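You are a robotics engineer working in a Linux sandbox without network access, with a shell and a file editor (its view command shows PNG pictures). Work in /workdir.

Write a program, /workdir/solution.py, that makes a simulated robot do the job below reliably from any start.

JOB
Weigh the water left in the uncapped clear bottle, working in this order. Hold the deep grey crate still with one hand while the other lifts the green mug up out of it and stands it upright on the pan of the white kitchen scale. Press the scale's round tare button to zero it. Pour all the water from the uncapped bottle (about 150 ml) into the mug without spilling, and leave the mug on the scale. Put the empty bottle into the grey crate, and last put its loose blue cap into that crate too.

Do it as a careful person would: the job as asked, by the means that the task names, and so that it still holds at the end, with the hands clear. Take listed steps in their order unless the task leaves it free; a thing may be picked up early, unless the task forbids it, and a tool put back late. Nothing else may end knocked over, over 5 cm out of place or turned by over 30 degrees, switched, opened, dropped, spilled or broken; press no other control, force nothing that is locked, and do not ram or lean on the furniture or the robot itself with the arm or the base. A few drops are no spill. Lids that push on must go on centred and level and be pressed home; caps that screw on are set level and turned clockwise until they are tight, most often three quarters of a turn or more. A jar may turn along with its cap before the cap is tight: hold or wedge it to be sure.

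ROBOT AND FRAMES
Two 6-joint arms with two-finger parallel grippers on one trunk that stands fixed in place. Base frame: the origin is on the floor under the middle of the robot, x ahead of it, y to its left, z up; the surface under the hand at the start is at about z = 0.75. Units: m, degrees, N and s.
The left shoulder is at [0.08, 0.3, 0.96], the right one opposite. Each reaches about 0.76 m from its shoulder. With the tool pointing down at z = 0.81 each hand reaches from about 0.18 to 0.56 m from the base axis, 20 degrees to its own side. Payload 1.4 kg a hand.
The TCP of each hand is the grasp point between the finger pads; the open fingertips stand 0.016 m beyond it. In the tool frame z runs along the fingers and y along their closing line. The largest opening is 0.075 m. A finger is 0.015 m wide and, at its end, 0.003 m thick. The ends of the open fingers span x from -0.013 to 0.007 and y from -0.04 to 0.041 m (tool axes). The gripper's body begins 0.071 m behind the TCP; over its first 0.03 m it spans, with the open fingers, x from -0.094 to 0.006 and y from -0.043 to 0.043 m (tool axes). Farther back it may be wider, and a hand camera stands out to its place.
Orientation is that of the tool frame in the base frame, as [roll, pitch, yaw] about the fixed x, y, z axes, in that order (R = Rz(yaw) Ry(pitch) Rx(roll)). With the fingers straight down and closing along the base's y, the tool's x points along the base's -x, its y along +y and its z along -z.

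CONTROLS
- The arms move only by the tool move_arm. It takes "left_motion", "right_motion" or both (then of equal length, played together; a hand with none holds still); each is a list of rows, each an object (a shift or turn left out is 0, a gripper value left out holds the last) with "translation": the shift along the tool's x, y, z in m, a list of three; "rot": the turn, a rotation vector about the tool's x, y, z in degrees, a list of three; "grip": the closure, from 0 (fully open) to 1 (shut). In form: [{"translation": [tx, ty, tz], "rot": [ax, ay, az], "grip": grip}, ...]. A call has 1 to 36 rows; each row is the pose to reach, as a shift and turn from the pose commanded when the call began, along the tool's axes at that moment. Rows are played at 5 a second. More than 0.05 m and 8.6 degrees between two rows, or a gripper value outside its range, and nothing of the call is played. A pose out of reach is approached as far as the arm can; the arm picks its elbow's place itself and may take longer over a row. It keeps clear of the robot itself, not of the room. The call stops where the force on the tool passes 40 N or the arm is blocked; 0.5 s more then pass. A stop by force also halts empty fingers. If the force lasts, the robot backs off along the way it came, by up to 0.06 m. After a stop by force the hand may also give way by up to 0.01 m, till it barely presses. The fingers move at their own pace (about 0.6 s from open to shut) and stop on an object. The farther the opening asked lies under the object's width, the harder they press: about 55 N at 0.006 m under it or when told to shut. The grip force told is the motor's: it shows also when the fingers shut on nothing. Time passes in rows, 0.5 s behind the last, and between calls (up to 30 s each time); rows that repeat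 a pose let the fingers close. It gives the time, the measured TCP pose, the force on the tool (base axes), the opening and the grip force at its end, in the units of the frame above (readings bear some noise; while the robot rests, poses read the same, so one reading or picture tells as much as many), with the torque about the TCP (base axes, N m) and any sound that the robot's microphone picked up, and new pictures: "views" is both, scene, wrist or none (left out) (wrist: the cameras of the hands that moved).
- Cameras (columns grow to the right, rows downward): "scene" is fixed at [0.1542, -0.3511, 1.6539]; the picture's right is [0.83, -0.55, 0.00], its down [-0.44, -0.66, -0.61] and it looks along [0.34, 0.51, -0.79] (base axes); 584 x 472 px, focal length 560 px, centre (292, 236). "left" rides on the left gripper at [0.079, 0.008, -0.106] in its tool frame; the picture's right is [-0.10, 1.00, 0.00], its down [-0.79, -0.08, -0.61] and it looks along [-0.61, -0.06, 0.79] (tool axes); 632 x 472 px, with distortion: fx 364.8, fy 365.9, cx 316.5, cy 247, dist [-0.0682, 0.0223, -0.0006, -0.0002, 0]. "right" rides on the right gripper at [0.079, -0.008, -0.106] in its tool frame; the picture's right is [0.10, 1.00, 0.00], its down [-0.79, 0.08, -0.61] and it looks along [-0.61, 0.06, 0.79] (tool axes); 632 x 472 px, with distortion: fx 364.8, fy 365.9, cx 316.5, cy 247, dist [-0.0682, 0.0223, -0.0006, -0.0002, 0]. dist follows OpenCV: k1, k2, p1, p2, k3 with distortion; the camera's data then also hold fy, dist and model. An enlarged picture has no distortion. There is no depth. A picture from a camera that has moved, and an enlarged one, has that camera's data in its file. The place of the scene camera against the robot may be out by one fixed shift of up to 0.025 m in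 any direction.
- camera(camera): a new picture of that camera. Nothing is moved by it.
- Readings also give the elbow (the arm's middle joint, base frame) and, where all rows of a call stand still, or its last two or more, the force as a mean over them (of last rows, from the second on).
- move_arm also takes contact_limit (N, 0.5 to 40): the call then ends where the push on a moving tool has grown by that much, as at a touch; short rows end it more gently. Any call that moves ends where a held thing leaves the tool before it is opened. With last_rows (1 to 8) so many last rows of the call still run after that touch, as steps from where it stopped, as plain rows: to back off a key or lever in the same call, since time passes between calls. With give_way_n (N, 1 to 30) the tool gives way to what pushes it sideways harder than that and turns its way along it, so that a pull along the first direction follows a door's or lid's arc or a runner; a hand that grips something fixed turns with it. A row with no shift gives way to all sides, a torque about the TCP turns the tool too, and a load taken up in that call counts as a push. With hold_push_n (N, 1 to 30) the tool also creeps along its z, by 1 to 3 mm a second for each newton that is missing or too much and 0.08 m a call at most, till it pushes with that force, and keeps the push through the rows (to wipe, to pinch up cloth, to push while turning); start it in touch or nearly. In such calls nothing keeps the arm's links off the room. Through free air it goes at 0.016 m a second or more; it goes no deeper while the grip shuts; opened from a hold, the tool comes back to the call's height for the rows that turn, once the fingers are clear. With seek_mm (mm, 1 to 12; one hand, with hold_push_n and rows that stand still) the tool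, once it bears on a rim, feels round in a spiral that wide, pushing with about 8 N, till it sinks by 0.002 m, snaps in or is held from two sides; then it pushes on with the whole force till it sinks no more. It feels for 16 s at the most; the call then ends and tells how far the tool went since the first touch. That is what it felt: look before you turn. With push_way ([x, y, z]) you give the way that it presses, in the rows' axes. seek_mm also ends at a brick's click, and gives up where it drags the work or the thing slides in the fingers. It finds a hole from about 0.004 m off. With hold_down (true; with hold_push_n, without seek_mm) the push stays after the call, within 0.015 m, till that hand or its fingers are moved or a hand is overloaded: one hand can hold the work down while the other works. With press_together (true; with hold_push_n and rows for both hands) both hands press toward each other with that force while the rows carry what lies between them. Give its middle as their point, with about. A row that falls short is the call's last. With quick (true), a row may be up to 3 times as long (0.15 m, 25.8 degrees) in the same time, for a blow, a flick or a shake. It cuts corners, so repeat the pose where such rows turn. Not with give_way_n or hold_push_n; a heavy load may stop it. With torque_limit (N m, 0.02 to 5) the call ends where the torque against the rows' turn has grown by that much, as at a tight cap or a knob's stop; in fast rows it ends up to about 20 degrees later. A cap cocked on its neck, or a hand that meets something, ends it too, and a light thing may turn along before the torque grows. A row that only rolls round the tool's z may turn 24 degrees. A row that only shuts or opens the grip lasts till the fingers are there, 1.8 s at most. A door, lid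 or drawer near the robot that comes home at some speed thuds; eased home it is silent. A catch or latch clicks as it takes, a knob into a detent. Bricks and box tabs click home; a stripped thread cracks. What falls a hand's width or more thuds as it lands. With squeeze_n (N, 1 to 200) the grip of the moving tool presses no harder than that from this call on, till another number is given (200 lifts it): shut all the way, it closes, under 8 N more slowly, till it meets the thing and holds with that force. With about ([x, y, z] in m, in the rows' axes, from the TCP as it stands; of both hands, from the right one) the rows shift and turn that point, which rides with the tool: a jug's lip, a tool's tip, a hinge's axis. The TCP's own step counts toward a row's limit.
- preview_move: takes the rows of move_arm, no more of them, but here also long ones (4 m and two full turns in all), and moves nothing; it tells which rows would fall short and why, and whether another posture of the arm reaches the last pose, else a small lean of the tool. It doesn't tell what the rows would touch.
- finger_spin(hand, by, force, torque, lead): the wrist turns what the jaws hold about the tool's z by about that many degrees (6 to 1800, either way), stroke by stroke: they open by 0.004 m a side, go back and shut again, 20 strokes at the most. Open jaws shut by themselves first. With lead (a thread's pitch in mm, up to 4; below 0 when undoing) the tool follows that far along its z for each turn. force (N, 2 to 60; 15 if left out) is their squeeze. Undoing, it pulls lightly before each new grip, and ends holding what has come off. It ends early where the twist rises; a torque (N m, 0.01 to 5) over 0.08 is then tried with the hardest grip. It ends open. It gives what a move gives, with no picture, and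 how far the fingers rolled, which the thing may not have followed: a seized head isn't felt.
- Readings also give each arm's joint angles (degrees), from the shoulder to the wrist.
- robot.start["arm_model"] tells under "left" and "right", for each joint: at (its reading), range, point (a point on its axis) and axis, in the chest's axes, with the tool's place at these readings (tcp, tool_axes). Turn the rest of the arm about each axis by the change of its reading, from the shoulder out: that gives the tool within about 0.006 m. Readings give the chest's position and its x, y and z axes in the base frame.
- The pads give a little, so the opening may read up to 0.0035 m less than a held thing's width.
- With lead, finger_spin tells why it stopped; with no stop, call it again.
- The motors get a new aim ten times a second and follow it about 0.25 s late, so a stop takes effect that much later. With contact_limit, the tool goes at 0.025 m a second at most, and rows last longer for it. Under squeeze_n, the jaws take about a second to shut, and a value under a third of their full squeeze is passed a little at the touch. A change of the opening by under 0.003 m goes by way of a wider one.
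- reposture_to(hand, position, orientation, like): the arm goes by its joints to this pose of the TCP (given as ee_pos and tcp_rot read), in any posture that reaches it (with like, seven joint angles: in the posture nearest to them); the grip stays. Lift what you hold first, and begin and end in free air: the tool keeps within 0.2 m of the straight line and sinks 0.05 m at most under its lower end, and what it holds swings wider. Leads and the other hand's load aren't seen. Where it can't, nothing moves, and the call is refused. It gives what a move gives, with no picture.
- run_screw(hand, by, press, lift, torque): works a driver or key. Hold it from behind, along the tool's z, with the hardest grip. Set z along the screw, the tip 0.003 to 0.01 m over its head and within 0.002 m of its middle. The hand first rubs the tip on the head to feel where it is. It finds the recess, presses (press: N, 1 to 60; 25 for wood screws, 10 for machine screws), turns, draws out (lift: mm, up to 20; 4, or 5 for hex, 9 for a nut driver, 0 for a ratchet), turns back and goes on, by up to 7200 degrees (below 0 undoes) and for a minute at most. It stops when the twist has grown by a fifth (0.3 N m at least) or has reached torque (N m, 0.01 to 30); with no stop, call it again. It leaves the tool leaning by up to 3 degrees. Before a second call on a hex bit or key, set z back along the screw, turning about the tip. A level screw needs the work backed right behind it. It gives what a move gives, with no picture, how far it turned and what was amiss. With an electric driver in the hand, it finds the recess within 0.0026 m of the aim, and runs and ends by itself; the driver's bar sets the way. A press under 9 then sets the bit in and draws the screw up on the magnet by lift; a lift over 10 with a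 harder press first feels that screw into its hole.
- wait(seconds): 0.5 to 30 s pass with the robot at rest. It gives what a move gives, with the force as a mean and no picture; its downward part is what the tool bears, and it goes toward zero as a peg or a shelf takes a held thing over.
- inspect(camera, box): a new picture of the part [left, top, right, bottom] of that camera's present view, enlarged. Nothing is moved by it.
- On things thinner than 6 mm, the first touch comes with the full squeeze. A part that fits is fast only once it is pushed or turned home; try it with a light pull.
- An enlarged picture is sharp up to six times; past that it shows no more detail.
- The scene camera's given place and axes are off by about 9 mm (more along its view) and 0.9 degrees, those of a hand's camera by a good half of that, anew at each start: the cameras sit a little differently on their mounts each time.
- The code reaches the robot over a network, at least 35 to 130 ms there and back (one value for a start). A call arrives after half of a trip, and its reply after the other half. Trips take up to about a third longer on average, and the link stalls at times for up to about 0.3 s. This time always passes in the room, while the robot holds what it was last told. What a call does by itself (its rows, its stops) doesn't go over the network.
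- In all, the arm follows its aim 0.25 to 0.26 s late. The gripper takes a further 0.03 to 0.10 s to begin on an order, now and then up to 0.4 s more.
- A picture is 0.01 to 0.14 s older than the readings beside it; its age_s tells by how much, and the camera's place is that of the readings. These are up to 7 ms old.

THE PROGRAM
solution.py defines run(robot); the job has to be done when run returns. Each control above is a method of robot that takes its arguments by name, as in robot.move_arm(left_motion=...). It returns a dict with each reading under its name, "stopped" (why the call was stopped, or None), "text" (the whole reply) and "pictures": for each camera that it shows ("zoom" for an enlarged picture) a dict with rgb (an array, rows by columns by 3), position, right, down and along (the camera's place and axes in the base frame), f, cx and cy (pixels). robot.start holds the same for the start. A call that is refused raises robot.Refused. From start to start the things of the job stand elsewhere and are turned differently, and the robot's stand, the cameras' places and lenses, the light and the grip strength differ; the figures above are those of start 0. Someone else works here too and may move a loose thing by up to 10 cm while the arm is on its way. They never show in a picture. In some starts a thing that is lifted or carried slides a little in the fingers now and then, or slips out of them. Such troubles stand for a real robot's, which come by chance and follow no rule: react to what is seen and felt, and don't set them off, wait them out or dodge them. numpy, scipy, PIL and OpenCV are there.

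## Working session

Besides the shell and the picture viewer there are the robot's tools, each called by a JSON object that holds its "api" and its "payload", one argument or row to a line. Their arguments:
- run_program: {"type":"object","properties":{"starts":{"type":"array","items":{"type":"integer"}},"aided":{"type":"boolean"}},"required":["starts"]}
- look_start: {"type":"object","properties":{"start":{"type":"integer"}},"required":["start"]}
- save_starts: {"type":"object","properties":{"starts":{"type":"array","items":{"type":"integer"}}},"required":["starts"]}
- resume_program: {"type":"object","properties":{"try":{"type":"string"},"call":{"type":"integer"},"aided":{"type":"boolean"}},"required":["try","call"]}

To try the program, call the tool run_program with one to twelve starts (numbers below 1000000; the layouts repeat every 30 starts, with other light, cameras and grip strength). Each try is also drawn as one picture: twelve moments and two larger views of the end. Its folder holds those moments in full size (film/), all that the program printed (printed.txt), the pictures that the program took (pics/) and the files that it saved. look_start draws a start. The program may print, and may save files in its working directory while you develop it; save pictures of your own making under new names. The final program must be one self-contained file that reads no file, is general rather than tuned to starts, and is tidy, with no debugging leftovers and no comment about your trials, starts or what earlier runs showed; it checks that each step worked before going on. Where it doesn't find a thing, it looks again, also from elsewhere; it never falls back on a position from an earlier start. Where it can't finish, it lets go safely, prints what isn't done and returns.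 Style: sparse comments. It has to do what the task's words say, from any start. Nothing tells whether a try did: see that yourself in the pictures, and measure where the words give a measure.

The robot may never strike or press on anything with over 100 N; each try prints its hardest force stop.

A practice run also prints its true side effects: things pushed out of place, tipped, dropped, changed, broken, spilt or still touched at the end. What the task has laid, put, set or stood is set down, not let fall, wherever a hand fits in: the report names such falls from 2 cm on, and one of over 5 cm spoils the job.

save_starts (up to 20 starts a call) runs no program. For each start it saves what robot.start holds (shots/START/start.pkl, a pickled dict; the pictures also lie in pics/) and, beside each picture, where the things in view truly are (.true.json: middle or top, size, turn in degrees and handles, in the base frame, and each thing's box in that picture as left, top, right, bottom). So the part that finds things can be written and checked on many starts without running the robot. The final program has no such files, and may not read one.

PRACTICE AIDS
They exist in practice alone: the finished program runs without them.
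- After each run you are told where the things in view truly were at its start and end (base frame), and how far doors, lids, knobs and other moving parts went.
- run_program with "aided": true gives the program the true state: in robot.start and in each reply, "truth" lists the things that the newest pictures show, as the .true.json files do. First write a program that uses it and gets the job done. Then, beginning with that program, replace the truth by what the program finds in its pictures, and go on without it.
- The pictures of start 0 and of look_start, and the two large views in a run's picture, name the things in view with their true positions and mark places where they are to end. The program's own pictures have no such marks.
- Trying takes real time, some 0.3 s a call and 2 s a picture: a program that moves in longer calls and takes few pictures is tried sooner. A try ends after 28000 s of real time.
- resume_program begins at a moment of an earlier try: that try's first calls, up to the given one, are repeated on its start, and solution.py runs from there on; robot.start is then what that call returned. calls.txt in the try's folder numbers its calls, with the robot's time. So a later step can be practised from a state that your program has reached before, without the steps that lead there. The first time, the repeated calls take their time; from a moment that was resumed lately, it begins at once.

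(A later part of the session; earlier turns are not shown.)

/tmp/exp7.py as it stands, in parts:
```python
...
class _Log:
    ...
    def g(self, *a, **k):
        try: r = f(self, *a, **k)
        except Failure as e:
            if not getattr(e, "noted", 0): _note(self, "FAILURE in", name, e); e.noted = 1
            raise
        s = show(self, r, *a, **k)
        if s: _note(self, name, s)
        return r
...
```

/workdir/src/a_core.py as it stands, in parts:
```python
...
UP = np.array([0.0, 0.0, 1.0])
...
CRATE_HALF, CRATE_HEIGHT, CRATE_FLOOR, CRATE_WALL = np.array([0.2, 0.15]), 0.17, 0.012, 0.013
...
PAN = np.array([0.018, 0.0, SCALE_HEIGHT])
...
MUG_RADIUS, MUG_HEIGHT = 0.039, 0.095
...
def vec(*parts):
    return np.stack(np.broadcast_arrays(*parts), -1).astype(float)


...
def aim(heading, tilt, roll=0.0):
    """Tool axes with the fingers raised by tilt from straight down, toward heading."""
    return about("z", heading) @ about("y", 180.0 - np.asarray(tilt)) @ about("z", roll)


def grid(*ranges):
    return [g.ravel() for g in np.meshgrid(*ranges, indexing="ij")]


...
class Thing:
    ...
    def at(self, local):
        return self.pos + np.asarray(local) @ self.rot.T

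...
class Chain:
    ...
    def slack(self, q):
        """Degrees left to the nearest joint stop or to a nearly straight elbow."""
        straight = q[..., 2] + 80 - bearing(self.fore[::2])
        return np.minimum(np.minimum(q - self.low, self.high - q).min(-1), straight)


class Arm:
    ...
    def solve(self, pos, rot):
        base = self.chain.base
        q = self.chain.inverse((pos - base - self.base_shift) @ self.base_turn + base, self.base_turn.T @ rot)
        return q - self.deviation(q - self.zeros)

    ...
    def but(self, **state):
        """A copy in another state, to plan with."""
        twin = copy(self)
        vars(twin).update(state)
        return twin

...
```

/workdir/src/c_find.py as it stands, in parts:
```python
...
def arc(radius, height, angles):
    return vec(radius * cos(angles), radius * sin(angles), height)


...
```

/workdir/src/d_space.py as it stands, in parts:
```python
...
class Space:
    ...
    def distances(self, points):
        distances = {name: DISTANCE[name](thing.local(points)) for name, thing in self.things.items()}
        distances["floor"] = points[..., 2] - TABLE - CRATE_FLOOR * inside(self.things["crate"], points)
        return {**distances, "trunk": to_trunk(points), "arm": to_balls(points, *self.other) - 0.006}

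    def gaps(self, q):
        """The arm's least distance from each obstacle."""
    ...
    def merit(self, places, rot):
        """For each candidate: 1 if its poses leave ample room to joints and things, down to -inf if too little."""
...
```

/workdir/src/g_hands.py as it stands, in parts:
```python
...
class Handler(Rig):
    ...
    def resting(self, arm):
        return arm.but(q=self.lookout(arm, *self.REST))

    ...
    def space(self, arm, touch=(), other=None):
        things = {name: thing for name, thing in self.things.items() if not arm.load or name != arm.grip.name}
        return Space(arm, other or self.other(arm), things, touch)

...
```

{"api": "run_program", "payload": {
  "starts": [58]
}}

```text
start 58: the simulator could not run this start; take another
```

```bash
cd /workdir; cat > dev/ends.py <<'E'
# per run: the film frame nearest the mug's carry, the last film frame, and the last enlarged display picture
import sys,glob,cv2,numpy as np
rows=[]
for r in sys.argv[1:]:
    F=sorted(glob.glob(r+'/film/*.png'));Z=sorted(glob.glob(r+'/pics/*zoom*.png'),key=lambda p:int(p.split('/')[-1].split('_')[0]))
    ims=[cv2.imread(F[-1])]+[cv2.imread(z) for z in Z[-1:]]
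    h,w=ims[0].shape[:2];ims[0]=ims[0][int(h*.35):int(h*.8),int(w*.25):int(w*.75)]
    ims=[cv2.resize(i,s) for i,s in zip(ims,((300,220),(150,220)))]
    im=np.hstack(ims+[np.zeros((220,150,3),np.uint8)]*(2-len(ims)));cv2.putText(im,r.split('start')[1],(4,20),0,.7,(255,0,255),2);rows.append(im)
rows+=[rows[0]*0]*(-len(rows)%3)
cv2.imwrite('pics/ends.png',np.vstack([np.hstack(rows[i:i+3]) for i in range(0,len(rows),3)]))
E
python dev/ends.py runs/017_start2{0,1,2,3,4,5,6,7,9}; ls runs/017_start21/pics | grep png | tr '\n' ' '
```

```text
000_left.png 000_right.png 000_scene.png 008_left.png 009_right.png 011_left.png 012_right.png 015_left.png 016_right.png 019_left.png 020_right.png 023_left.png 024_right.png 027_left.png 028_right.png 031_left.png 032_right.png 035_left.png 036_right.png 038_left.png 039_right.png 042_left.png 043_right.png 048_left.png 055_left.png 059_left.png 062_left.png 064_left.png 083_left.png 090_right.png 093_right.png 108_zoom.png 112_right.png 118_right.png 120_right.png 122_left.png 125_left.png 126_right.png 128_right.png 130_right.png 135_right.png 137_right.png 139_right.png 141_right.png 144_right.png 147_right.png 154_right.png 168_right.png 172_zoom.png 175_right.png 195_right.png 199_right.png 220_right.png 225_left.png 252_left.png 
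```

View /workdir/pics/ends.png

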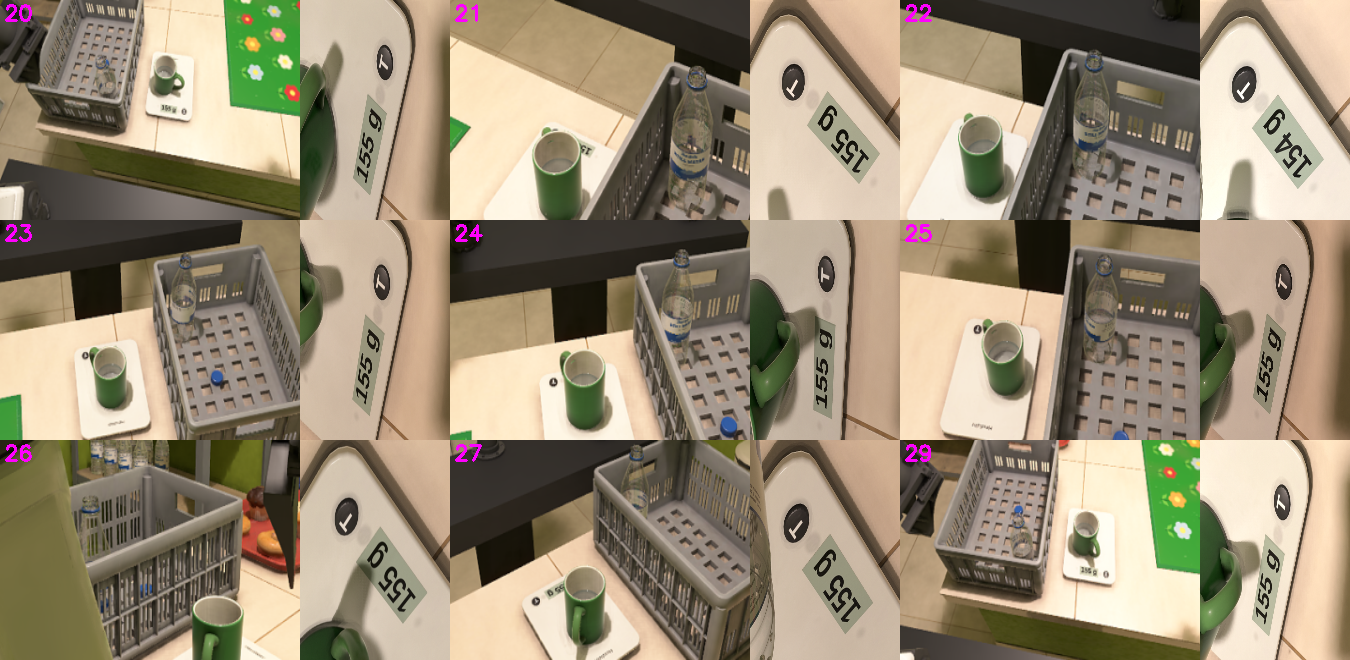

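View /workdir/runs/017_start21/film.png

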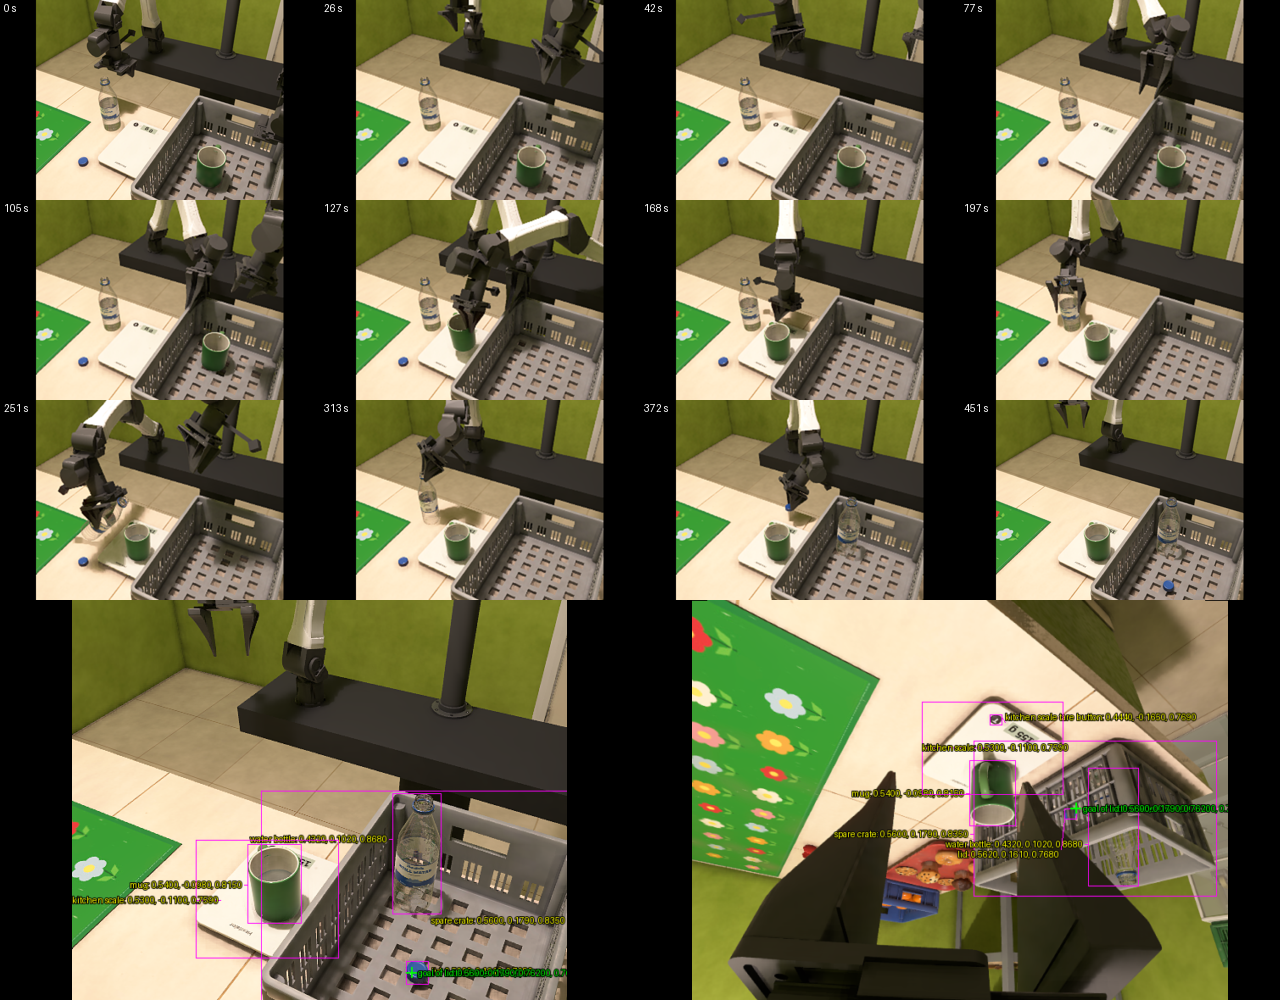

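```bash
cd /workdir; cat > dev/t50.py <<'E'
from dev.sim import *
for seed in map(int,sys.argv[1:]):
    j=Dry(17,seed);left,right=j.arms;crate=j.things['crate'];mug=j.things['mug'];scale=j.things['scale']
    left.q=j.resting(left).q
    x,y,hd,tl,sd=grid((-.026,0,.026),(-.026,0,.026),np.arange(-70,41,5),np.arange(20,51,2.5),(-90,90))
    foot=scale.at(PAN+vec(x,y,0));rot=aim(hd,tl);pos=foot+arc(MUG_RADIUS-.004,MUG_HEIGHT-.012,hd+sd)
    q=left.solve(pos,rot);q2=left.solve(pos+UP*.05,rot);ok=np.minimum(left.chain.slack(q),left.chain.slack(q2))>3;x,y,hd,tl,sd,q=[a[ok] for a in(x,y,hd,tl,sd,q)]
    res=[]
    for wall,spare,tilt,skew in product((0,1),(0,.01,.025),(60,68,73,77,80,83),(0,-8,8)):
        along=.02+.011*np.tan(np.radians(tilt))+spare
        local=vec(along*wall,along*(1-wall),CRATE_HEIGHT-.005)-[*(CRATE_HALF-CRATE_WALL/2),0]
        p=crate.at(local);r=aim(crate.yaw+90*(1-wall)+skew,float(tilt))
        m=j.space(right.but(width=.046),('crate',)).merit([p[None],p[None]+UP*.06],r[None])[0]
        if m==-np.inf: continue
        h=right.but(q=right.solve(p,r),width=CRATE_WALL)
        sp=j.space(left.but(width=.04),('mug',),h);g=sp.gaps(q);names=list(sp.distances(p[None]))+['guard']
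        v=g.min(0);i=v.argmax()
        res.append((v[i],skew,f'wall{wall} spare{spare} tilt{tilt} skew{skew} m{m:.1f} | x{x[i]} y{y[i]} h{hd[i]} t{tl[i]} s{sd[i]} slack{left.chain.slack(q[i]):.0f} '+' '.join(f'{n}{a*1000:.0f}' for n,a in zip(names,g[:,i]) if a<.02)))
    res.sort(reverse=True);print(seed,[r for r in res if r[1]==0][0][2],'\n   ',res[0][2],flush=True)
E
(python -m dev.t50 1 2 3 4 > /tmp/a.txt &); python -m dev.t50 5 6 7 8; sleep 4; cat /tmp/a.txt
```

```text
5 wall1 spare0 tilt80 skew0 m0.7 | x-0.026 y0.026 h-5 t35.0 s90 slack31 arm13 guard8 
    wall1 spare0 tilt77 skew8 m1.0 | x0.026 y0.026 h-15 t42.5 s90 slack27 crate17 arm15 guard14
6 wall1 spare0 tilt80 skew0 m0.7 | x-0.026 y0.026 h-5 t35.0 s90 slack26 arm17 guard8 
    wall1 spare0 tilt80 skew-8 m0.6 | x-0.026 y0.026 h-10 t37.5 s90 slack34 arm18 guard11
7 wall1 spare0 tilt80 skew0 m0.7 | x0.0 y0.026 h-15 t40.0 s90 slack31 crate20 arm9 guard8 
    wall1 spare0 tilt77 skew8 m1.0 | x0.026 y0.026 h-15 t42.5 s90 slack24 crate19 arm16 guard13
8 wall1 spare0 tilt80 skew0 m0.7 | x-0.026 y0.026 h-10 t37.5 s90 slack29 arm13 guard6 
    wall0 spare0 tilt80 skew-8 m0.8 | x0.026 y0.026 h-20 t45.0 s90 slack22 crate11 arm16 guard12
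1 wall1 spare0 tilt80 skew0 m0.7 | x-0.026 y0.026 h0 t37.5 s90 slack24 arm10 guard5 
    wall1 spare0 tilt80 skew-8 m0.6 | x-0.026 y0.026 h0 t40.0 s90 slack30 arm11 guard9
2 wall1 spare0 tilt80 skew0 m0.7 | x-0.026 y0.026 h-5 t35.0 s90 slack23 arm16 guard5 
    wall1 spare0 tilt80 skew-8 m0.6 | x-0.026 y0.026 h-10 t37.5 s90 slack31 arm17 guard9
3 wall1 spare0 tilt80 skew0 m0.7 | x-0.026 y0.026 h-10 t37.5 s90 slack36 arm10 guard8 
    wall1 spare0 tilt77 skew8 m1.0 | x0.026 y0.026 h-15 t42.5 s90 slack24 crate20 arm18 guard14
4 wall1 spare0 tilt80 skew0 m0.7 | x-0.026 y0.026 h-5 t32.5 s90 slack30 arm10 guard11 
    wall1 spare0 tilt80 skew8 m0.8 | x0.026 y0.026 h-10 t40.0 s90 slack24 arm14 guard13
```

```bash
cd /workdir && md5sum solution.py bak/final_017.py && wc -l src/*.py solution.py && ls runs | tail -15 && cat dev/build.sh
```

```text
99ba7da8f7c6b60493b5d05095bc43e5  solution.py
99ba7da8f7c6b60493b5d05095bc43e5  bak/final_017.py
   261 src/a_core.py
   142 src/b_view.py
   242 src/c_find.py
   167 src/d_space.py
    81 src/e_grips.py
    98 src/f_rig.py
   250 src/g_hands.py
   236 src/h_job.py
  1477 solution.py
  2954 total
016_start68
016_start71
016_start73
016_start74
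016_start75
016_start79
017_start20
017_start21
017_start22
017_start23
017_start24
017_start25
017_start26
017_start27
017_start29
#!/bin/bash
# usage: build.sh [experiment file]  -> dev build with logger ; build.sh final
cd /workdir
if [ "$1" = final ]; then cat src/*.py > solution.py; else cat src/*.py $1 dev/parts/logger.py > solution.py; fi
python -c "import ast;ast.parse(open('solution.py').read())"; wc -l solution.py
```

```bash
cd /workdir && cat src/h_job.py
```

```text
# ---------------------------------------------------------------- the job

class Job(Handler):
    # Where each thing is sought first: x, y and reach.
    REGIONS = {"crate": (0.5, 0.22, 0.17), "scale": (0.47, -0.05, 0.2), "mug": (0.48, 0.2, 0.2),
               "bottle": (0.45, -0.2, 0.22), "cap": (0.52, -0.2, 0.24)}

    def __init__(self, robot):
        super().__init__(robot)
        self.things = {name: Thing(vec(x, y, TABLE), np.eye(3)) for name, (x, y, _) in self.REGIONS.items()}
        self.zeroed, self.emptied, self.grams = False, False, None
        self.steps = [("stand the mug on the scale", self.stand_mug, self.on_pan),
                      ("zero the scale", self.tare, lambda: self.zeroed),
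                      ("pour the water into the mug", self.pour, lambda: self.emptied),
                      ("read the water's weight", self.weigh, lambda: self.grams is not None),
                      ("put the bottle into the crate", self.stow_bottle, lambda: self.stowed("bottle")),
                      ("put the cap into the crate", self.stow_cap, lambda: self.stowed("cap"))]

    def orient(self):
        """Looks round with both hands, calibrates the arms on those pictures and finds the things in them."""
        for arm in self.arms:
            self.fingers(arm, OPENING)
            self.rise(arm)
        views = self.survey()
        calibrate(self.arms, views)
        for name, (_, _, reach) in self.REGIONS.items():
            if not self.spot(name, views, reach):
                arm = self.left if self.things[name].pos[1] > 0 else self.right
                self.rest(self.other(arm))
                self.find(arm, name, reach)
                self.rest(arm)

    def pan_spots(self):
        x, y = grid(*[(-0.026, 0, 0.026)] * 2)
        return np.c_[self.things["scale"].at(PAN + vec(x, y, 0)), np.hypot(x, y) * 12]

    def table_spots(self, name):
        """Places on the table round the scale that are no nearer to the table's edge than the crate is."""
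        edge, outward = rectangle(np.zeros(3), SCALE_HALF, 5)
        spots = np.concatenate([self.things["scale"].at(edge + outward * gap) for gap in (0.045, 0.075)])
        spots = spots[self.things["crate"].local(spots)[:, 0] > KINDS[name].radius - CRATE_HALF[0]]
        spots = spots[~inside(self.things["crate"], spots)]
        return np.c_[spots[:, :2], np.tile([TABLE, 0], (len(spots), 1))]

    def crate_spots(self):
        x, y = grid(*[np.linspace(-1, 1, n) * (half - CRATE_WALL - 0.058) for half, n in zip(CRATE_HALF, (7, 6))])
        return np.c_[self.things["crate"].at(vec(x, y, CRATE_FLOOR)), 0 * x]

    def on_pan(self):
        mug = self.things.get("mug")
        return mug and "mug" not in self.dropped and abs(self.things["scale"].local(mug.pos) - PAN)[:2].max() < 0.038

    def in_crate(self, name):
        return name in self.things and inside(self.things["crate"], self.things[name].pos)

    def stowed(self, name):
        return self.in_crate(name) and name not in self.dropped

    def ease_of_taking(self, arm, grip, pos):
        return self.grips(arm, grip, Thing(pos, np.eye(3)), self.resting(self.other(arm)))[2].max()

    def withdraw(self, arm):
        self.let_go(arm)
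        self.rest(arm)

    def carry(self, arm, grip, spots):
        self.pick(arm, grip, lambda held: self.placings(arm, grip, held, spots)[2].max())
        self.put(arm, spots)

    def stand_mug(self):
        left, right = self.arms

        def hold_merit(pos, rot):
            holding = right.but(q=right.solve(pos, rot), width=CRATE_WALL)
            on_pan = [Thing(spot[:3], self.things["mug"].rot) for spot in self.pan_spots()[::2]]
            placing = max(self.grips(left, MUG_RIM, mug, holding)[2].max() for mug in on_pan)
            return 0.7 * self.grips(left, MUG_RIM, other=holding)[2].max() + 0.3 * max(placing, -3)

        def pan_merit(held, other):
            return self.placings(left, MUG_RIM, held, self.pan_spots(), other)[2].max()

        if self.in_crate("mug"):
            self.take(right, CRATE_RIM, hold_merit)
        self.pick(left, MUG_RIM, lambda held: max(pan_merit(held, right), pan_merit(held, self.resting(right)) - 4, -9))
        if pan_merit(left.load, right) == -np.inf:
            self.withdraw(right)
        self.put(left, self.pan_spots())
        self.withdraw(left)
        self.withdraw(right)

    def read_display(self, arm):
        """Reads the scale from where the hand is and, if that fails, from elsewhere."""
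        scale = self.things["scale"]
        for q in (arm.q, *self.viewpoints(arm, "scale")):
            self.travel(arm, q)
            view = self.zoom(arm, scale.at(DISPLAY + vec(*grid((-0.025, 0.025), (-0.075, 0.045)), 0)))
            grams = view and grams_shown(view, nearby(KINDS["scale"], view, scale))
            if grams is not None:
                self.rest(arm)
                return grams
        raise Failure("the scale's display can't be read")

    def tare(self):
        if not self.confirm(self.right, "bottle"):
            self.find(self.right, "bottle")
            self.rest(self.right)
        arm = max(self.arms, key=lambda arm: self.grips(arm, TARE)[2].max())
        self.press_down(arm, *self.approach(arm, TARE, lambda pos, rot: 1), 0.009)
        self.withdraw(arm)
        self.zeroed = self.on_pan() and self.read_display(self.right) == 0

    def tipping(self, held, heading, spin, tilts):
        """The hand's poses that tip the bottle over the mug."""
        pos, rot = pouring(self.things["mug"].at(UP * MUG_HEIGHT), heading, spin, tilts)
        return pos - rot @ held.rot.T @ held.pos, rot @ held.rot.T

    def best_tipping(self, held):
        """The merit of the best way to tip the bottle over the mug, its heading, and the bottle's spin."""
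        heading, spin = grid(np.arange(0, 360, 15), np.arange(0, 360, 15))
        pos, rot = self.tipping(held, heading, spin, np.linspace(TIPS[0], TIPS[-1], 7)[:, None])
        merit = self.space(self.right.but(width=2 * BOTTLE_RADIUS, grip=BOTTLE_BODY, load=held)).merit(pos, rot)
        return merit.max(), heading[merit.argmax()], spin[merit.argmax()]

    def pour(self):
        left, right = self.arms

        def path(first, last):
            return right.solve(*self.tipping(right.load, heading, spin, np.linspace(first, last, 13)))

        def watch_mug():
            for q in self.viewpoints(left, "mug", right.but(q=np.r_[path(TIPS[0], TIPS[-1])[::2], [right.q]])):
                self.travel(left, q)
                if self.confirm(left, "mug"):
                    return
            raise Failure("the mug is not where it was")

        self.pick(right, BOTTLE_BODY, lambda held: self.best_tipping(held)[0])
        merit, heading, spin = self.best_tipping(right.load)
        if merit == -np.inf:
            raise Failure("the right arm has no way to tip the bottle over the mug")
        watch_mug()
        self.travel(right, path(TIPS[0], TIPS[1])[0])
        if not self.confirm(left, "mug"):
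            watch_mug()
        tilt = TIPS[0]
        try:
            for goal in TIPS[1:]:
                tracked = self.check_load(right)
                ahead = path(tilt, min(goal, TIPS[-1] - 6))
                if not tracked or right.chain.slack(ahead).min() < 1 or self.space(right).clearance(ahead).min() < 0:
                    raise Failure("the bottle has slid too far in the fingers")
                if tilt == TIPS[2]:
                    self.settle(right, *right.pose(ahead[0]), 0.003)
                self.follow({right: np.r_[[right.q], path(tilt, goal)[2:]]}, np.clip((goal - tilt) / 36, 0.16, 0.7))
                tilt = goal
            self.call("wait", seconds=3)
            self.check_load(right)
            self.emptied = right.load.carried_to(*right.pose()).lean > TIPS[-1] - 9
        finally:
            self.play({right: np.r_[[right.q], path(tilt, TIPS[0])[1:]]}, 0.7)
        self.rest(left)
        spots = self.table_spots("bottle")
        spots[:, 3] = [1 - self.ease_of_taking(right.but(load=None), BOTTLE_NECK, spot[:3]) for spot in spots]
        self.put(right, spots)
        self.rise(right)

    def weigh(self):
        self.rest(self.right)
        self.grams = self.read_display(self.right)

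    def stow_bottle(self):
        self.carry(self.right, BOTTLE_NECK, self.crate_spots())

    def stow_cap(self):
        """The left hand reaches the crate's floor; the right one first brings the cap within its reach."""
        left, right = self.arms
        if self.ease_of_taking(left, CAP_SIDES, self.things["cap"].pos) < -1.5 and not self.in_crate("cap"):
            spots = self.table_spots("cap")
            spots[:, 3] = [1 - self.ease_of_taking(left, CAP_SIDES, spot[:3]) for spot in spots]
            self.carry(right, CAP_SIDES, spots)
        self.withdraw(right)
        self.carry(left, CAP_SIDES, self.crate_spots())
        self.withdraw(left)

    def work(self):
        self.orient()
        for words, step, done in self.steps:
            if not done():
                step()
                if not done():
                    raise Failure(f"the try to {words} did not work")

    def free(self, arm):
        """Sets down what the hand carries, lets go and takes the hand out of the way."""
        self.call("wait", seconds=1)
        if arm.load and arm.width > EMPTY:
            self.ease(arm)
            self.put(arm, np.r_[self.table_spots(arm.grip.name), self.crate_spots()])
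        self.let_go(arm)
        self.ease(arm)
        self.rise(arm)
        self.rest(arm)
        arm.command = arm.q + arm.trim

    def abandon(self, arm):
        """Lowers what the hand carries where it is, and lets go."""
        if arm.load:
            foot = arm.load.carried_to(*arm.pose()).pos
            self.play({arm: self.line(arm, arm.pose()[0] - UP * (foot[2] - self.floor(foot)))}, 0.3, contact_limit=12)
        self.let_go(arm)
        self.rise(arm)

    def attempt(self, action, *arguments):
        try:
            action(*arguments)
            return True
        except (Failure, self.robot.Refused) as trouble:
            print(f"Trouble: {trouble}.")
            return False


def run(robot):
    job = Job(robot)
    ready = True
    for _ in range(9):
        if ready and job.attempt(job.work):
            print(f"Done. The water in the mug weighs {job.grams} g.")
            if job.grams < 0.9 * WATER_GRAMS:
                print("That is less than the bottle should have held; some water may have missed the mug.")
            return
        ready = all([job.attempt(job.free, arm) for arm in job.arms])
    for arm in job.arms:
        job.attempt(job.abandon, arm)
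    print("Not done: " + "; ".join(words for words, _, done in job.steps if not done()) + ".")
```

```bash
cd /workdir && cat src/a_core.py src/d_space.py src/e_grips.py
```

```text
"""Weighs the water of a bottle in a mug on a kitchen scale, then clears the bottle and its cap into a crate.

Lengths are in m and angles in degrees. A pose is a pair (position, rotation matrix) in the base frame.
"""
from copy import copy
from dataclasses import dataclass
from itertools import combinations, product

import cv2
import numpy as np
from scipy.optimize import least_squares
from scipy.spatial.transform import Rotation

TABLE = 0.75
UP = np.array([0.0, 0.0, 1.0])
OPENING, EMPTY = 0.075, 0.002

CRATE_HALF, CRATE_HEIGHT, CRATE_FLOOR, CRATE_WALL = np.array([0.2, 0.15]), 0.17, 0.012, 0.013
HOLE_COUNT, HOLE_PITCH, HOLE_SIZE = (8, 5), np.array([0.042, 0.0477]), 0.0255
SCALE_HALF, SCALE_HEIGHT = np.array([0.11, 0.085]), 0.018
PAN = np.array([0.018, 0.0, SCALE_HEIGHT])
BUTTON, BUTTON_RADIUS = np.array([-0.086, -0.055, 0.021]), 0.009
DISPLAY, DISPLAY_HALF = np.array([-0.086, -0.001, SCALE_HEIGHT]), np.array([0.012, 0.0295])
MUG_RADIUS, MUG_HEIGHT = 0.039, 0.095
BOTTLE_RADIUS, BOTTLE_HEIGHT, NECK_RADIUS = 0.032, 0.213, 0.014
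LABEL_FOOT, LABEL_TOP, SHOULDER, NECK_FOOT, NECK_RING = 0.063, 0.112, 0.145, 0.19, 0.2
CAP_RADIUS, CAP_HEIGHT = 0.016, 0.013
WATER_GRAMS = 150
TIPS = (40, 60, 76, 87, 93, 99, 105, 111, 124)


class Failure(Exception):
    """A step did not work."""


# ---------------------------------------------------------------- geometry

def vec(*parts):
    return np.stack(np.broadcast_arrays(*parts), -1).astype(float)


def norm(v):
    return np.linalg.norm(v, axis=-1)


def unit(v):
    return v / np.maximum(norm(v), 1e-12)[..., None]


def cos(degrees):
    return np.cos(np.radians(degrees))


def sin(degrees):
    return np.sin(np.radians(degrees))


def bearing(v):
    return np.degrees(np.arctan2(v[..., 1], v[..., 0]))


def wrap(degrees):
    return (degrees + 180) % 360 - 180


def about(axis, degrees):
    k = "xyz".index(axis)
    i, j = (k + 1) % 3, (k + 2) % 3
    m = np.zeros(np.shape(degrees) + (3, 3))
    m[..., k, k] = 1
    m[..., i, i] = m[..., j, j] = cos(degrees)
    m[..., j, i] = sin(degrees)
    m[..., i, j] = -m[..., j, i]
    return m


def turn(degrees):
    return Rotation.from_rotvec(degrees, degrees=True).as_matrix()


def turn_of(matrix):
    return Rotation.from_matrix(matrix).as_rotvec(degrees=True)


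def apply(rot, v):
    return np.einsum("...ij,...j->...i", rot, v)


def transposed(rot):
    return np.swapaxes(rot, -1, -2)


def aim(heading, tilt, roll=0.0):
    """Tool axes with the fingers raised by tilt from straight down, toward heading."""
    return about("z", heading) @ about("y", 180.0 - np.asarray(tilt)) @ about("z", roll)


def grid(*ranges):
    return [g.ravel() for g in np.meshgrid(*ranges, indexing="ij")]


@dataclass
class Thing:
    """Where a thing is: the middle of its underside and its axes, in the base frame or in a hand's."""
    pos: np.ndarray
    rot: np.ndarray
    score: float = 0.0

    @property
    def yaw(self):
        return bearing(self.rot[:, 0])

    @property
    def lean(self):
        return np.degrees(np.arccos(np.clip(self.rot[2, 2], -1, 1)))

    def at(self, local):
        return self.pos + np.asarray(local) @ self.rot.T

    def local(self, points):
        return (points - self.pos) @ self.rot

    def seen_from(self, pos, rot):
        return Thing(rot.T @ (self.pos - pos), rot.T @ self.rot, self.score)

    def carried_to(self, pos, rot):
        return Thing(pos + rot @ self.pos, rot @ self.rot, self.score)


# ---------------------------------------------------------------- arms

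class Chain:
    """An arm's nominal kinematics; at zero angles the upper arm stands upright and the rest points ahead."""
    ZERO = np.array([0, 0, 0, 90, 0, 90, 0])
    JOINTS = [0, 1, 3, 4, 5, 6]

    def __init__(self, model, chest):
        rot, shift, points, axes = np.eye(3), np.zeros(3), [], []
        for point, axis, at, zero in zip(model["point"], model["axis"], model["at"], self.ZERO):
            points.append(rot @ point + shift)
            axes.append(rot @ axis)
            step = turn(np.array(axis) * (zero - at))
            shift, rot = shift + rot @ (point - step @ point), rot @ step
        tcp = rot @ model["tcp"] + shift
        self.base = vec(points[0][0], points[0][1], points[1][2]) + chest
        self.offset = points[1][0] - points[0][0]
        self.upper = points[3][2] - points[1][2]
        self.fore = (points[4] - points[3]) * [1, 0, 1]
        self.link = points[5][0] - points[4][0]
        self.wrist = vec(tcp[2] - points[4][2], 0, points[5][0] - tcp[0])
        self.sign = np.sign([axes[0][2], 1, 1, 1, axes[5][2], axes[6][0]])
        self.low, self.high = np.sort([self.angles(ends) for ends in np.array(model["range"]).T], axis=0)

    def angles(self, readings):
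        return (readings - self.ZERO)[self.JOINTS] * self.sign

    def frames(self, q):
        """The poses of the tool and the three long links."""
        swing = about("z", q[..., 0])
        upper, fore, link = (swing @ about("y", q[..., 1:n].sum(-1)) for n in (2, 3, 4))
        shoulder = self.base + swing[..., 0] * self.offset
        elbow = shoulder + upper[..., 2] * self.upper
        hinge = elbow + fore @ self.fore
        rot = link @ about("z", q[..., 4]) @ about("x", q[..., 5]) @ about("y", 90.0)
        pos = hinge + link[..., 0] * self.link - rot @ self.wrist
        return (pos, rot), (shoulder, upper), (elbow, fore), (hinge, link)

    def pose(self, q):
        return self.frames(q)[0]

    def inverse(self, pos, rot):
        wrist = pos + rot @ self.wrist - self.base
        swing = bearing(wrist)
        local = about("z", -swing) @ rot
        pitch = bearing(vec(local[..., 0, 2], -local[..., 2, 2]))
        hinge = vec(norm(wrist[..., :2]) - self.offset - self.link * cos(pitch), wrist[..., 2] + self.link * sin(pitch))
        upper, fore, span = self.upper, norm(self.fore), norm(hinge)
        at_shoulder, at_elbow = np.degrees(np.arccos(np.clip(
            [(upper ** 2 + span ** 2 - fore ** 2) / (2 * upper * span),
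             (upper ** 2 + fore ** 2 - span ** 2) / (2 * upper * fore)], -1, 1)))
        lift = 90 - bearing(hinge) - at_shoulder
        bend = 90 - at_elbow + bearing(self.fore[::2])
        side = np.degrees(np.arcsin(np.clip(local[..., 1, 2], -1, 1)))
        return vec(swing, lift, bend, pitch - lift - bend, side, bearing(vec(local[..., 1, 1], local[..., 1, 0])))

    def slack(self, q):
        """Degrees left to the nearest joint stop or to a nearly straight elbow."""
        straight = q[..., 2] + 80 - bearing(self.fore[::2])
        return np.minimum(np.minimum(q - self.low, self.high - q).min(-1), straight)


class Arm:
    """An arm's state and the errors between its motor angles and the true places of its hand and camera."""
    # Spread of the errors: joint zeros, camera turn, camera shift, base shift, base tilt.
    SPREAD = np.r_[1.0, 0.5, 0.5, 4.0, 2.5, 2.5, [0.3] * 3, [0.004] * 3, [0.02] * 3, 0.3, 0.6]
    BACKLASH = np.array([0.15, 0.02, 0.02, 0.02, 0.06, 0.02])
    SAG = np.array([[0, 0.28, 0, 0, 0, 0], [0, 0.18, 0.2, 0, 0, 0], [0, 0.05, 0.06, 0.29, 0, 0]])

    def __init__(self, name, start):
        self.name = name
        self.side = 1 if name == "left" else -1
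        self.chain = Chain(start["arm_model"][name], np.array(start["chest position"]))
        self.set_errors(np.zeros(len(self.SPREAD)))
        self.q, self.lag, self.lead, self.trim = None, np.zeros(6), np.zeros(6), np.zeros(6)
        self.read(start)
        self.home, self.command = self.q, self.q
        picture = start["pictures"][name]
        axes = Rotation.from_matrix(np.c_[picture["right"], picture["down"], picture["along"]]).as_matrix()
        self.mount = Thing(np.array(picture["position"]), axes).seen_from(*self.chain.pose(self.q))
        self.grip, self.load, self.berth = None, None, 0.0

    def set_errors(self, errors):
        self.zeros, self.camera_turn, self.camera_shift = errors[:6], turn(errors[6:9]), errors[9:12]
        self.base_shift, self.base_turn = errors[12:15], turn([errors[15], errors[16], 0])

    def read(self, reply):
        q = self.chain.angles(np.array(reply[self.name + "_joint angles"]))
        if self.q is not None:
            self.lag = np.clip(self.lag + q - self.q, -self.BACKLASH, self.BACKLASH)
        self.q = q
        self.width = reply[self.name + "_gripper_width"]

    def halt(self):
        """Takes the place that the arm has got to as the commanded one, as the robot does after a stop."""
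        self.lead, self.command = np.zeros(6), self.q + self.trim

    def deviation(self, q):
        return self.zeros + vec(sin(q[..., 1]), cos(q[..., 1:3].sum(-1)), cos(q[..., 1:4].sum(-1))) @ self.SAG

    def frames(self, q):
        """The true frames of the tool and the three long links at motor angles q."""
        base = self.chain.base
        return [((pos - base) @ self.base_turn.T + base + self.base_shift, self.base_turn @ rot)
                for pos, rot in self.chain.frames(q + self.deviation(q))]

    def pose(self, q=None):
        return self.frames(self.q - self.lag if q is None else q)[0]

    def solve(self, pos, rot):
        base = self.chain.base
        q = self.chain.inverse((pos - base - self.base_shift) @ self.base_turn + base, self.base_turn.T @ rot)
        return q - self.deviation(q - self.zeros)

    def within_wrist(self, pos, rot):
        """The tool's axes, raised outward only as far as the wrist needs at pos."""
        for _ in range(2):
            q = self.solve(pos, rot)
            excess = np.maximum(q[..., 3] - self.chain.high[3] + 8, 0)
            rot = about("z", q[..., 0]) @ about("y", -excess) @ about("z", -q[..., 0]) @ rot
        return rot

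    def but(self, **state):
        """A copy in another state, to plan with."""
        twin = copy(self)
        vars(twin).update(state)
        return twin

    @property
    def camera(self):
        return Thing(self.mount.pos + self.camera_shift, self.mount.rot @ self.camera_turn)



# ---------------------------------------------------------------- free space

def solid(across, along):
    """Signed distance to a solid from the signed distances to its bounds in two perpendicular directions."""
    return np.hypot(np.maximum(across, 0), np.maximum(along, 0)) + np.minimum(np.maximum(across, along), 0)


def to_rectangle(p, half):
    return solid(abs(p[..., 0]) - half[0], abs(p[..., 1]) - half[1])


def inside(crate, points):
    return to_rectangle(crate.local(points), CRATE_HALF - CRATE_WALL) < 0


def to_crate(p):
    return solid(abs(to_rectangle(p, CRATE_HALF - CRATE_WALL / 2)) - CRATE_WALL / 2, p[..., 2] - CRATE_HEIGHT)


def to_scale(p):
    return solid(to_rectangle(p, SCALE_HALF), p[..., 2] - SCALE_HEIGHT)


def to_mug(p):
    handle = solid(to_rectangle(p - [0.04, 0, 0], (0.038, 0.008)), p[..., 2] - 0.088)
    return np.minimum(solid(norm(p[..., :2]) - MUG_RADIUS, p[..., 2] - MUG_HEIGHT), handle)


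def bottle_radius(height):
    return np.interp(height, (SHOULDER, NECK_FOOT), (BOTTLE_RADIUS, NECK_RADIUS))


def to_bottle(p):
    return solid(norm(p[..., :2]) - bottle_radius(p[..., 2] - 0.008), p[..., 2] - BOTTLE_HEIGHT)


def to_cap(p):
    return solid(norm(p[..., :2]) - CAP_RADIUS, p[..., 2] - CAP_HEIGHT)


def to_trunk(p):
    return np.minimum(solid(p[..., 0] - 0.16, p[..., 2] - 0.89), norm(p[..., :2]) - 0.06)


def ring(radius, height, count):
    return arc(radius, height, np.arange(count) * 360 / count)


def balls(centres, radius):
    return np.c_[centres, np.broadcast_to(radius, len(centres))]


DISTANCE = {"crate": to_crate, "scale": to_scale, "mug": to_mug, "bottle": to_bottle, "cap": to_cap}
LOAD_BALLS = {
    "mug": np.r_[balls(ring(0.03, 0.01, 6), 0.012), [(0, 0, 0.05, 0.041)], balls(vec(0.058, 0, (0.04, 0.068)), 0.022)],
    "bottle": np.r_[balls(ring(0.023, 0.009, 6), 0.011), balls(vec(0, 0, (0.04, 0.075, 0.11, 0.14)), 0.034),
                    [(0, 0, 0.175, 0.022), (0, 0, 0.202, 0.017)]],
    "cap": balls(ring(0.01, 0.0065, 4), 0.0075)}
FINGER_BALLS = np.r_[balls(vec((0.003, -0.009), 0.002, 0.013), 0.003), balls(vec((0, -0.026), 0.005, -0.005), 0.007),
                     balls(vec((-0.003, -0.046), 0.01, -0.028), 0.011),
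                     balls(vec((-0.008, -0.044, -0.079), 0.016, (-0.053, -0.053, -0.055)), 0.016)]
PALM_BALLS = balls(vec(*grid((-0.014, -0.074), (-0.026, 0.026)), -0.084), 0.023)
WRIST_BALLS = np.array([(-0.044, 0, -0.115, 0.034), (-0.044, 0, -0.166, 0.038), (0.022, 0, -0.125, 0.018),
                        (0.055, 0, -0.125, 0.016), (0.086, 0, -0.118, 0.025)])
LINK_BALLS = [balls(vec(0, 0, (0.07, 0.13, 0.19)), 0.045),
              np.r_[[(0, 0, 0, 0.05), (0.06, 0, 0.05, 0.04)], balls(vec((0.11, 0.155, 0.2), 0, 0.06), 0.036)],
              balls(vec((0, 0.03, 0.074), 0, (0, 0.04, 0.048)), (0.042, 0.03, 0.036))]


def arm_balls(arm, q, guard=False):
    """Centres and radii of balls that cover an arm, its fingers and palm first, and what it carries.

    With guard: the room that the robot itself keeps free round the arm, going by the motor angles alone.
    """
    finger = FINGER_BALLS + [0, arm.width / 2, 0, 0]
    hand = [finger, finger * [1, -1, 1, 1], PALM_BALLS, WRIST_BALLS]
    if arm.load and not guard:
        load = LOAD_BALLS[arm.grip.name]
        hand.append(balls(arm.load.at(load[:, :3]), load[:, 3]))
    parts = [np.concatenate(hand), *[link + [0, 0, 0, 0.01 * guard] for link in LINK_BALLS]]
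    frames = arm.chain.frames(q) if guard else arm.frames(q)
    centres = [pos[..., None, :] + part[:, :3] @ transposed(rot) for (pos, rot), part in zip(frames, parts)]
    return np.concatenate(centres, -2), np.concatenate(parts)[:, 3]


def to_balls(points, centres, radii):
    squares = (points ** 2).sum(-1)[..., None] - 2 * points @ centres.reshape(-1, 3).T + (centres ** 2).sum(-1).ravel()
    return (np.sqrt(abs(squares)) - np.broadcast_to(radii, centres.shape[:-1]).ravel()).min(-1)


class Space:
    """What one arm has to keep clear of: the table, the robot, and the things that stand about."""

    def __init__(self, arm, other, things, touch=()):
        """Fingers and palm may touch what touch names. The other arm's angles may be a whole path."""
        self.arm, self.things, self.touch = arm, things, touch
        self.other, self.guard = arm_balls(other, other.q), arm_balls(other, other.q, guard=True)

    def distances(self, points):
        distances = {name: DISTANCE[name](thing.local(points)) for name, thing in self.things.items()}
        distances["floor"] = points[..., 2] - TABLE - CRATE_FLOOR * inside(self.things["crate"], points)
        return {**distances, "trunk": to_trunk(points), "arm": to_balls(points, *self.other) - 0.006}

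    def gaps(self, q):
        """The arm's least distance from each obstacle."""
        centres, radii = arm_balls(self.arm, q)
        distances = self.distances(centres)
        for name in distances.keys() & self.touch:
            distances[name][..., :2 * len(FINGER_BALLS) + len(PALM_BALLS)] = 1
        gaps = (np.array(list(distances.values())) - radii).min(-1)
        centres, radii = arm_balls(self.arm, q, guard=True)
        return np.r_[gaps, [(to_balls(centres, *self.guard) - radii).min(-1) - self.arm.berth]]

    def clearance(self, q):
        return self.gaps(q).min(0)

    def in_sight(self, eyes, target, name):
        """For each eye, whether nothing but the named thing comes near its line to target."""
        distances = self.distances(np.linspace(eyes, target, 40))
        return np.min([d for key, d in distances.items() if key not in (name, "floor")], axis=(0, 1)) > 0.018

    def merit(self, places, rot):
        """For each candidate: 1 if its poses leave ample room to joints and things, down to -inf if too little."""
        q = self.arm.solve(np.array(places), rot)
        slack = self.arm.chain.slack(q).min(0)
        merit, able = np.full(len(slack), -np.inf), slack > 3
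        gaps = self.gaps(q[:, able]).min(1)
        lack = np.maximum(1 - np.r_[gaps / 0.028, [slack[able] / 13]], 0)
        merit[able] = np.where(gaps.min(0) > 0.002, 1 - 2 * (lack ** 2).sum(0), -np.inf)
        return merit

    def route(self, goal, margin=0.03):
        """A smooth path of motor angles from the present ones to goal."""
        arm, start = self.arm, self.arm.q
        s = np.linspace(0, 1, 33)[:, None]
        line, bends = start + s * (goal - start), np.hstack([3 * s * (1 - s) ** 2, 3 * s ** 2 * (1 - s)])
        ends = line[[0, -1]]
        end_room, end_slack = self.clearance(ends), min(5, arm.chain.slack(ends).min())
        end_places = arm.pose(ends)[0]

        def judge(paths):
            pos, rot = arm.pose(paths)
            wanted = np.minimum((end_room - 0.001 + 0.2 * norm(pos[..., None, :] - end_places)).min(-1), margin)
            lack = np.maximum(wanted - self.clearance(paths), 0)
            lack += np.maximum(end_slack - arm.chain.slack(paths), 0) / 200
            if arm.load:
                upright = (rot @ arm.load.rot[:, 2])[..., 2]
                lack += np.maximum(np.minimum(cos(25), upright[..., [0, -1]].min(-1, keepdims=True)) - upright, 0) / 10
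            length = (norm(np.diff(paths, axis=-2)) / 200 + norm(np.diff(pos, axis=-2))).sum(-1)
            return lack.max(-1), length + 40 * lack.max(-1) + 4 * lack.sum(-1)

        if judge(line)[0] < 0.002:
            return line
        rng = np.random.default_rng(0)
        for spread in (15, 25, 40):
            mean, deviation = np.zeros((2, 6)), np.full((2, 6), spread)
            for _ in range(12):
                tries = np.r_[mean + deviation * rng.normal(size=(90, 2, 6)), [mean]]
                lack, cost = judge(line + bends @ tries)
                best = cost.argsort()[:12]
                mean, deviation = tries[best].mean(0), 0.6 * tries[best].std(0) + 0.4 * deviation
            path = line + bends @ tries[best[0]]
            if lack[best[0]] < 0.01 and self.clearance(path).min() > min(0.008, end_room.min() - 0.002):
                return path
        raise Failure(f"the {arm.name} arm finds no free way")


# ---------------------------------------------------------------- grips
# Each function lists candidates: the TCP's offset from the thing, the tool's axes, and a cost.

def crate_rim(crate):
    """Along either wall at the near right corner, so far from it that the inner finger passes over the other wall."""
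    spare, tilt, wall = grid((0, 0.01, 0.025), (60, 68, 73, 77, 80), (0, 1))
    corner = 0.02 + 0.011 * sin(tilt) / cos(tilt) + spare
    local = vec(corner * wall, corner * (1 - wall), CRATE_HEIGHT - 0.005) - [*(CRATE_HALF - CRATE_WALL / 2), 0]
    return local @ crate.rot.T, aim(crate.yaw + 90 * (1 - wall), tilt), tilt / 100 + 0.1 * (spare == 0)


def mug_rim(mug):
    heading, tilt, side = grid(np.arange(-90, 71, 10), np.arange(5, 56, 5), (-90, 90))
    by_handle = np.maximum(70 - abs(wrap(heading + side - mug.yaw)), 0)
    cost = by_handle / 30 + np.maximum(tilt - 25, 8 * (25 - tilt)) / 500
    return arc(MUG_RADIUS - 0.004, MUG_HEIGHT - 0.012, heading + side), aim(heading, tilt), cost


def bottle_body(bottle):
    heading, tilt, height = grid(np.arange(-40, 111, 10), np.arange(60, 86, 5), (0.085, 0.095, 0.105, 0.12))
    return arc(0.002, height, heading), aim(heading, tilt), height * 12 - 1 + abs(tilt - 80) / 150


def bottle_neck(bottle):
    heading, tilt = grid(np.arange(-40, 111, 10), np.arange(30, 71, 5))
    return arc(-0.004, NECK_RING, heading), aim(heading, tilt), abs(tilt - 55) / 150


def fingertip(rot):
    """From the TCP to the lowest part of the shut fingers' end."""
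    corners = vec(*grid((-0.009, 0.006), (-0.002, 0.002)), 0.016) @ transposed(rot)
    weights = np.exp(-corners[..., 2:] / 0.001)
    middle = (corners * weights).sum(-2) / weights.sum(-2)
    return vec(middle[..., 0], middle[..., 1], corners[..., 2].min(-1))


def cap_sides(cap):
    heading, tilt = grid(np.arange(-110, 111, 10), np.arange(0, 46, 5))
    rot = aim(heading, tilt)
    return arc(-0.005, 0.002, heading) - fingertip(rot), rot, tilt / 100


def tare_button(scale):
    heading, tilt, roll = grid(np.arange(-110, 111, 10), np.arange(10, 61, 10), np.arange(-90, 91, 30))
    rot = aim(heading, tilt, roll)
    return scale.rot @ BUTTON - fingertip(rot), rot, tilt / 200 + abs(roll) / 600


def pouring(lip, heading, spin, tilts):
    """Poses of a bottle that is tipped toward heading with its lower lip over a point; the steeper, the lower."""
    rot = about("z", heading) @ about("y", tilts) @ about("z", spin)
    mouth = about("z", heading) @ about("y", tilts) @ [NECK_RADIUS, 0, BOTTLE_HEIGHT]
    height = np.interp(tilts, (40, 60, 72, 90, 130), (0.115, 0.065, 0.042, 0.026, 0.022))
    return lip + arc(-0.017, height, heading) - mouth, rot


@dataclass
class Grip:
    name: str
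    candidates: callable
    close_up: Kind
    opening: float
    force: float = 0
    widths: tuple = ()
    touch: tuple = ()

    def back(self, rot):
        """The way out of the grip: off a rim mostly upward, otherwise back along the fingers."""
        if self.name in ("crate", "mug"):
            return UP * 0.06 - unit(rot[..., 2] * [1, 1, 0]) * (0.025 if self.name == "mug" else 0)
        return rot[..., 2] * -0.075


CRATE_RIM = Grip("crate", crate_rim, KINDS["crate"], 0.046, 25, (0.003, 0.025), ("crate",))
MUG_RIM = Grip("mug", mug_rim, KINDS["mug"], 0.04, 40, (0.002, 0.02), ("mug",))
TARE = Grip("scale", tare_button, KINDS["scale"], 0.0, touch=("scale", "floor"))
BOTTLE_BODY = Grip("bottle", bottle_body, LABEL, OPENING, 45, (0.055, 0.068), ("bottle",))
BOTTLE_NECK = Grip("bottle", bottle_neck, KINDS["bottle"], 0.06, 25, (0.02, 0.04), ("bottle",))
CAP_SIDES = Grip("cap", cap_sides, KINDS["cap"], 0.056, 20, (0.024, 0.035), ("cap", "floor"))
```

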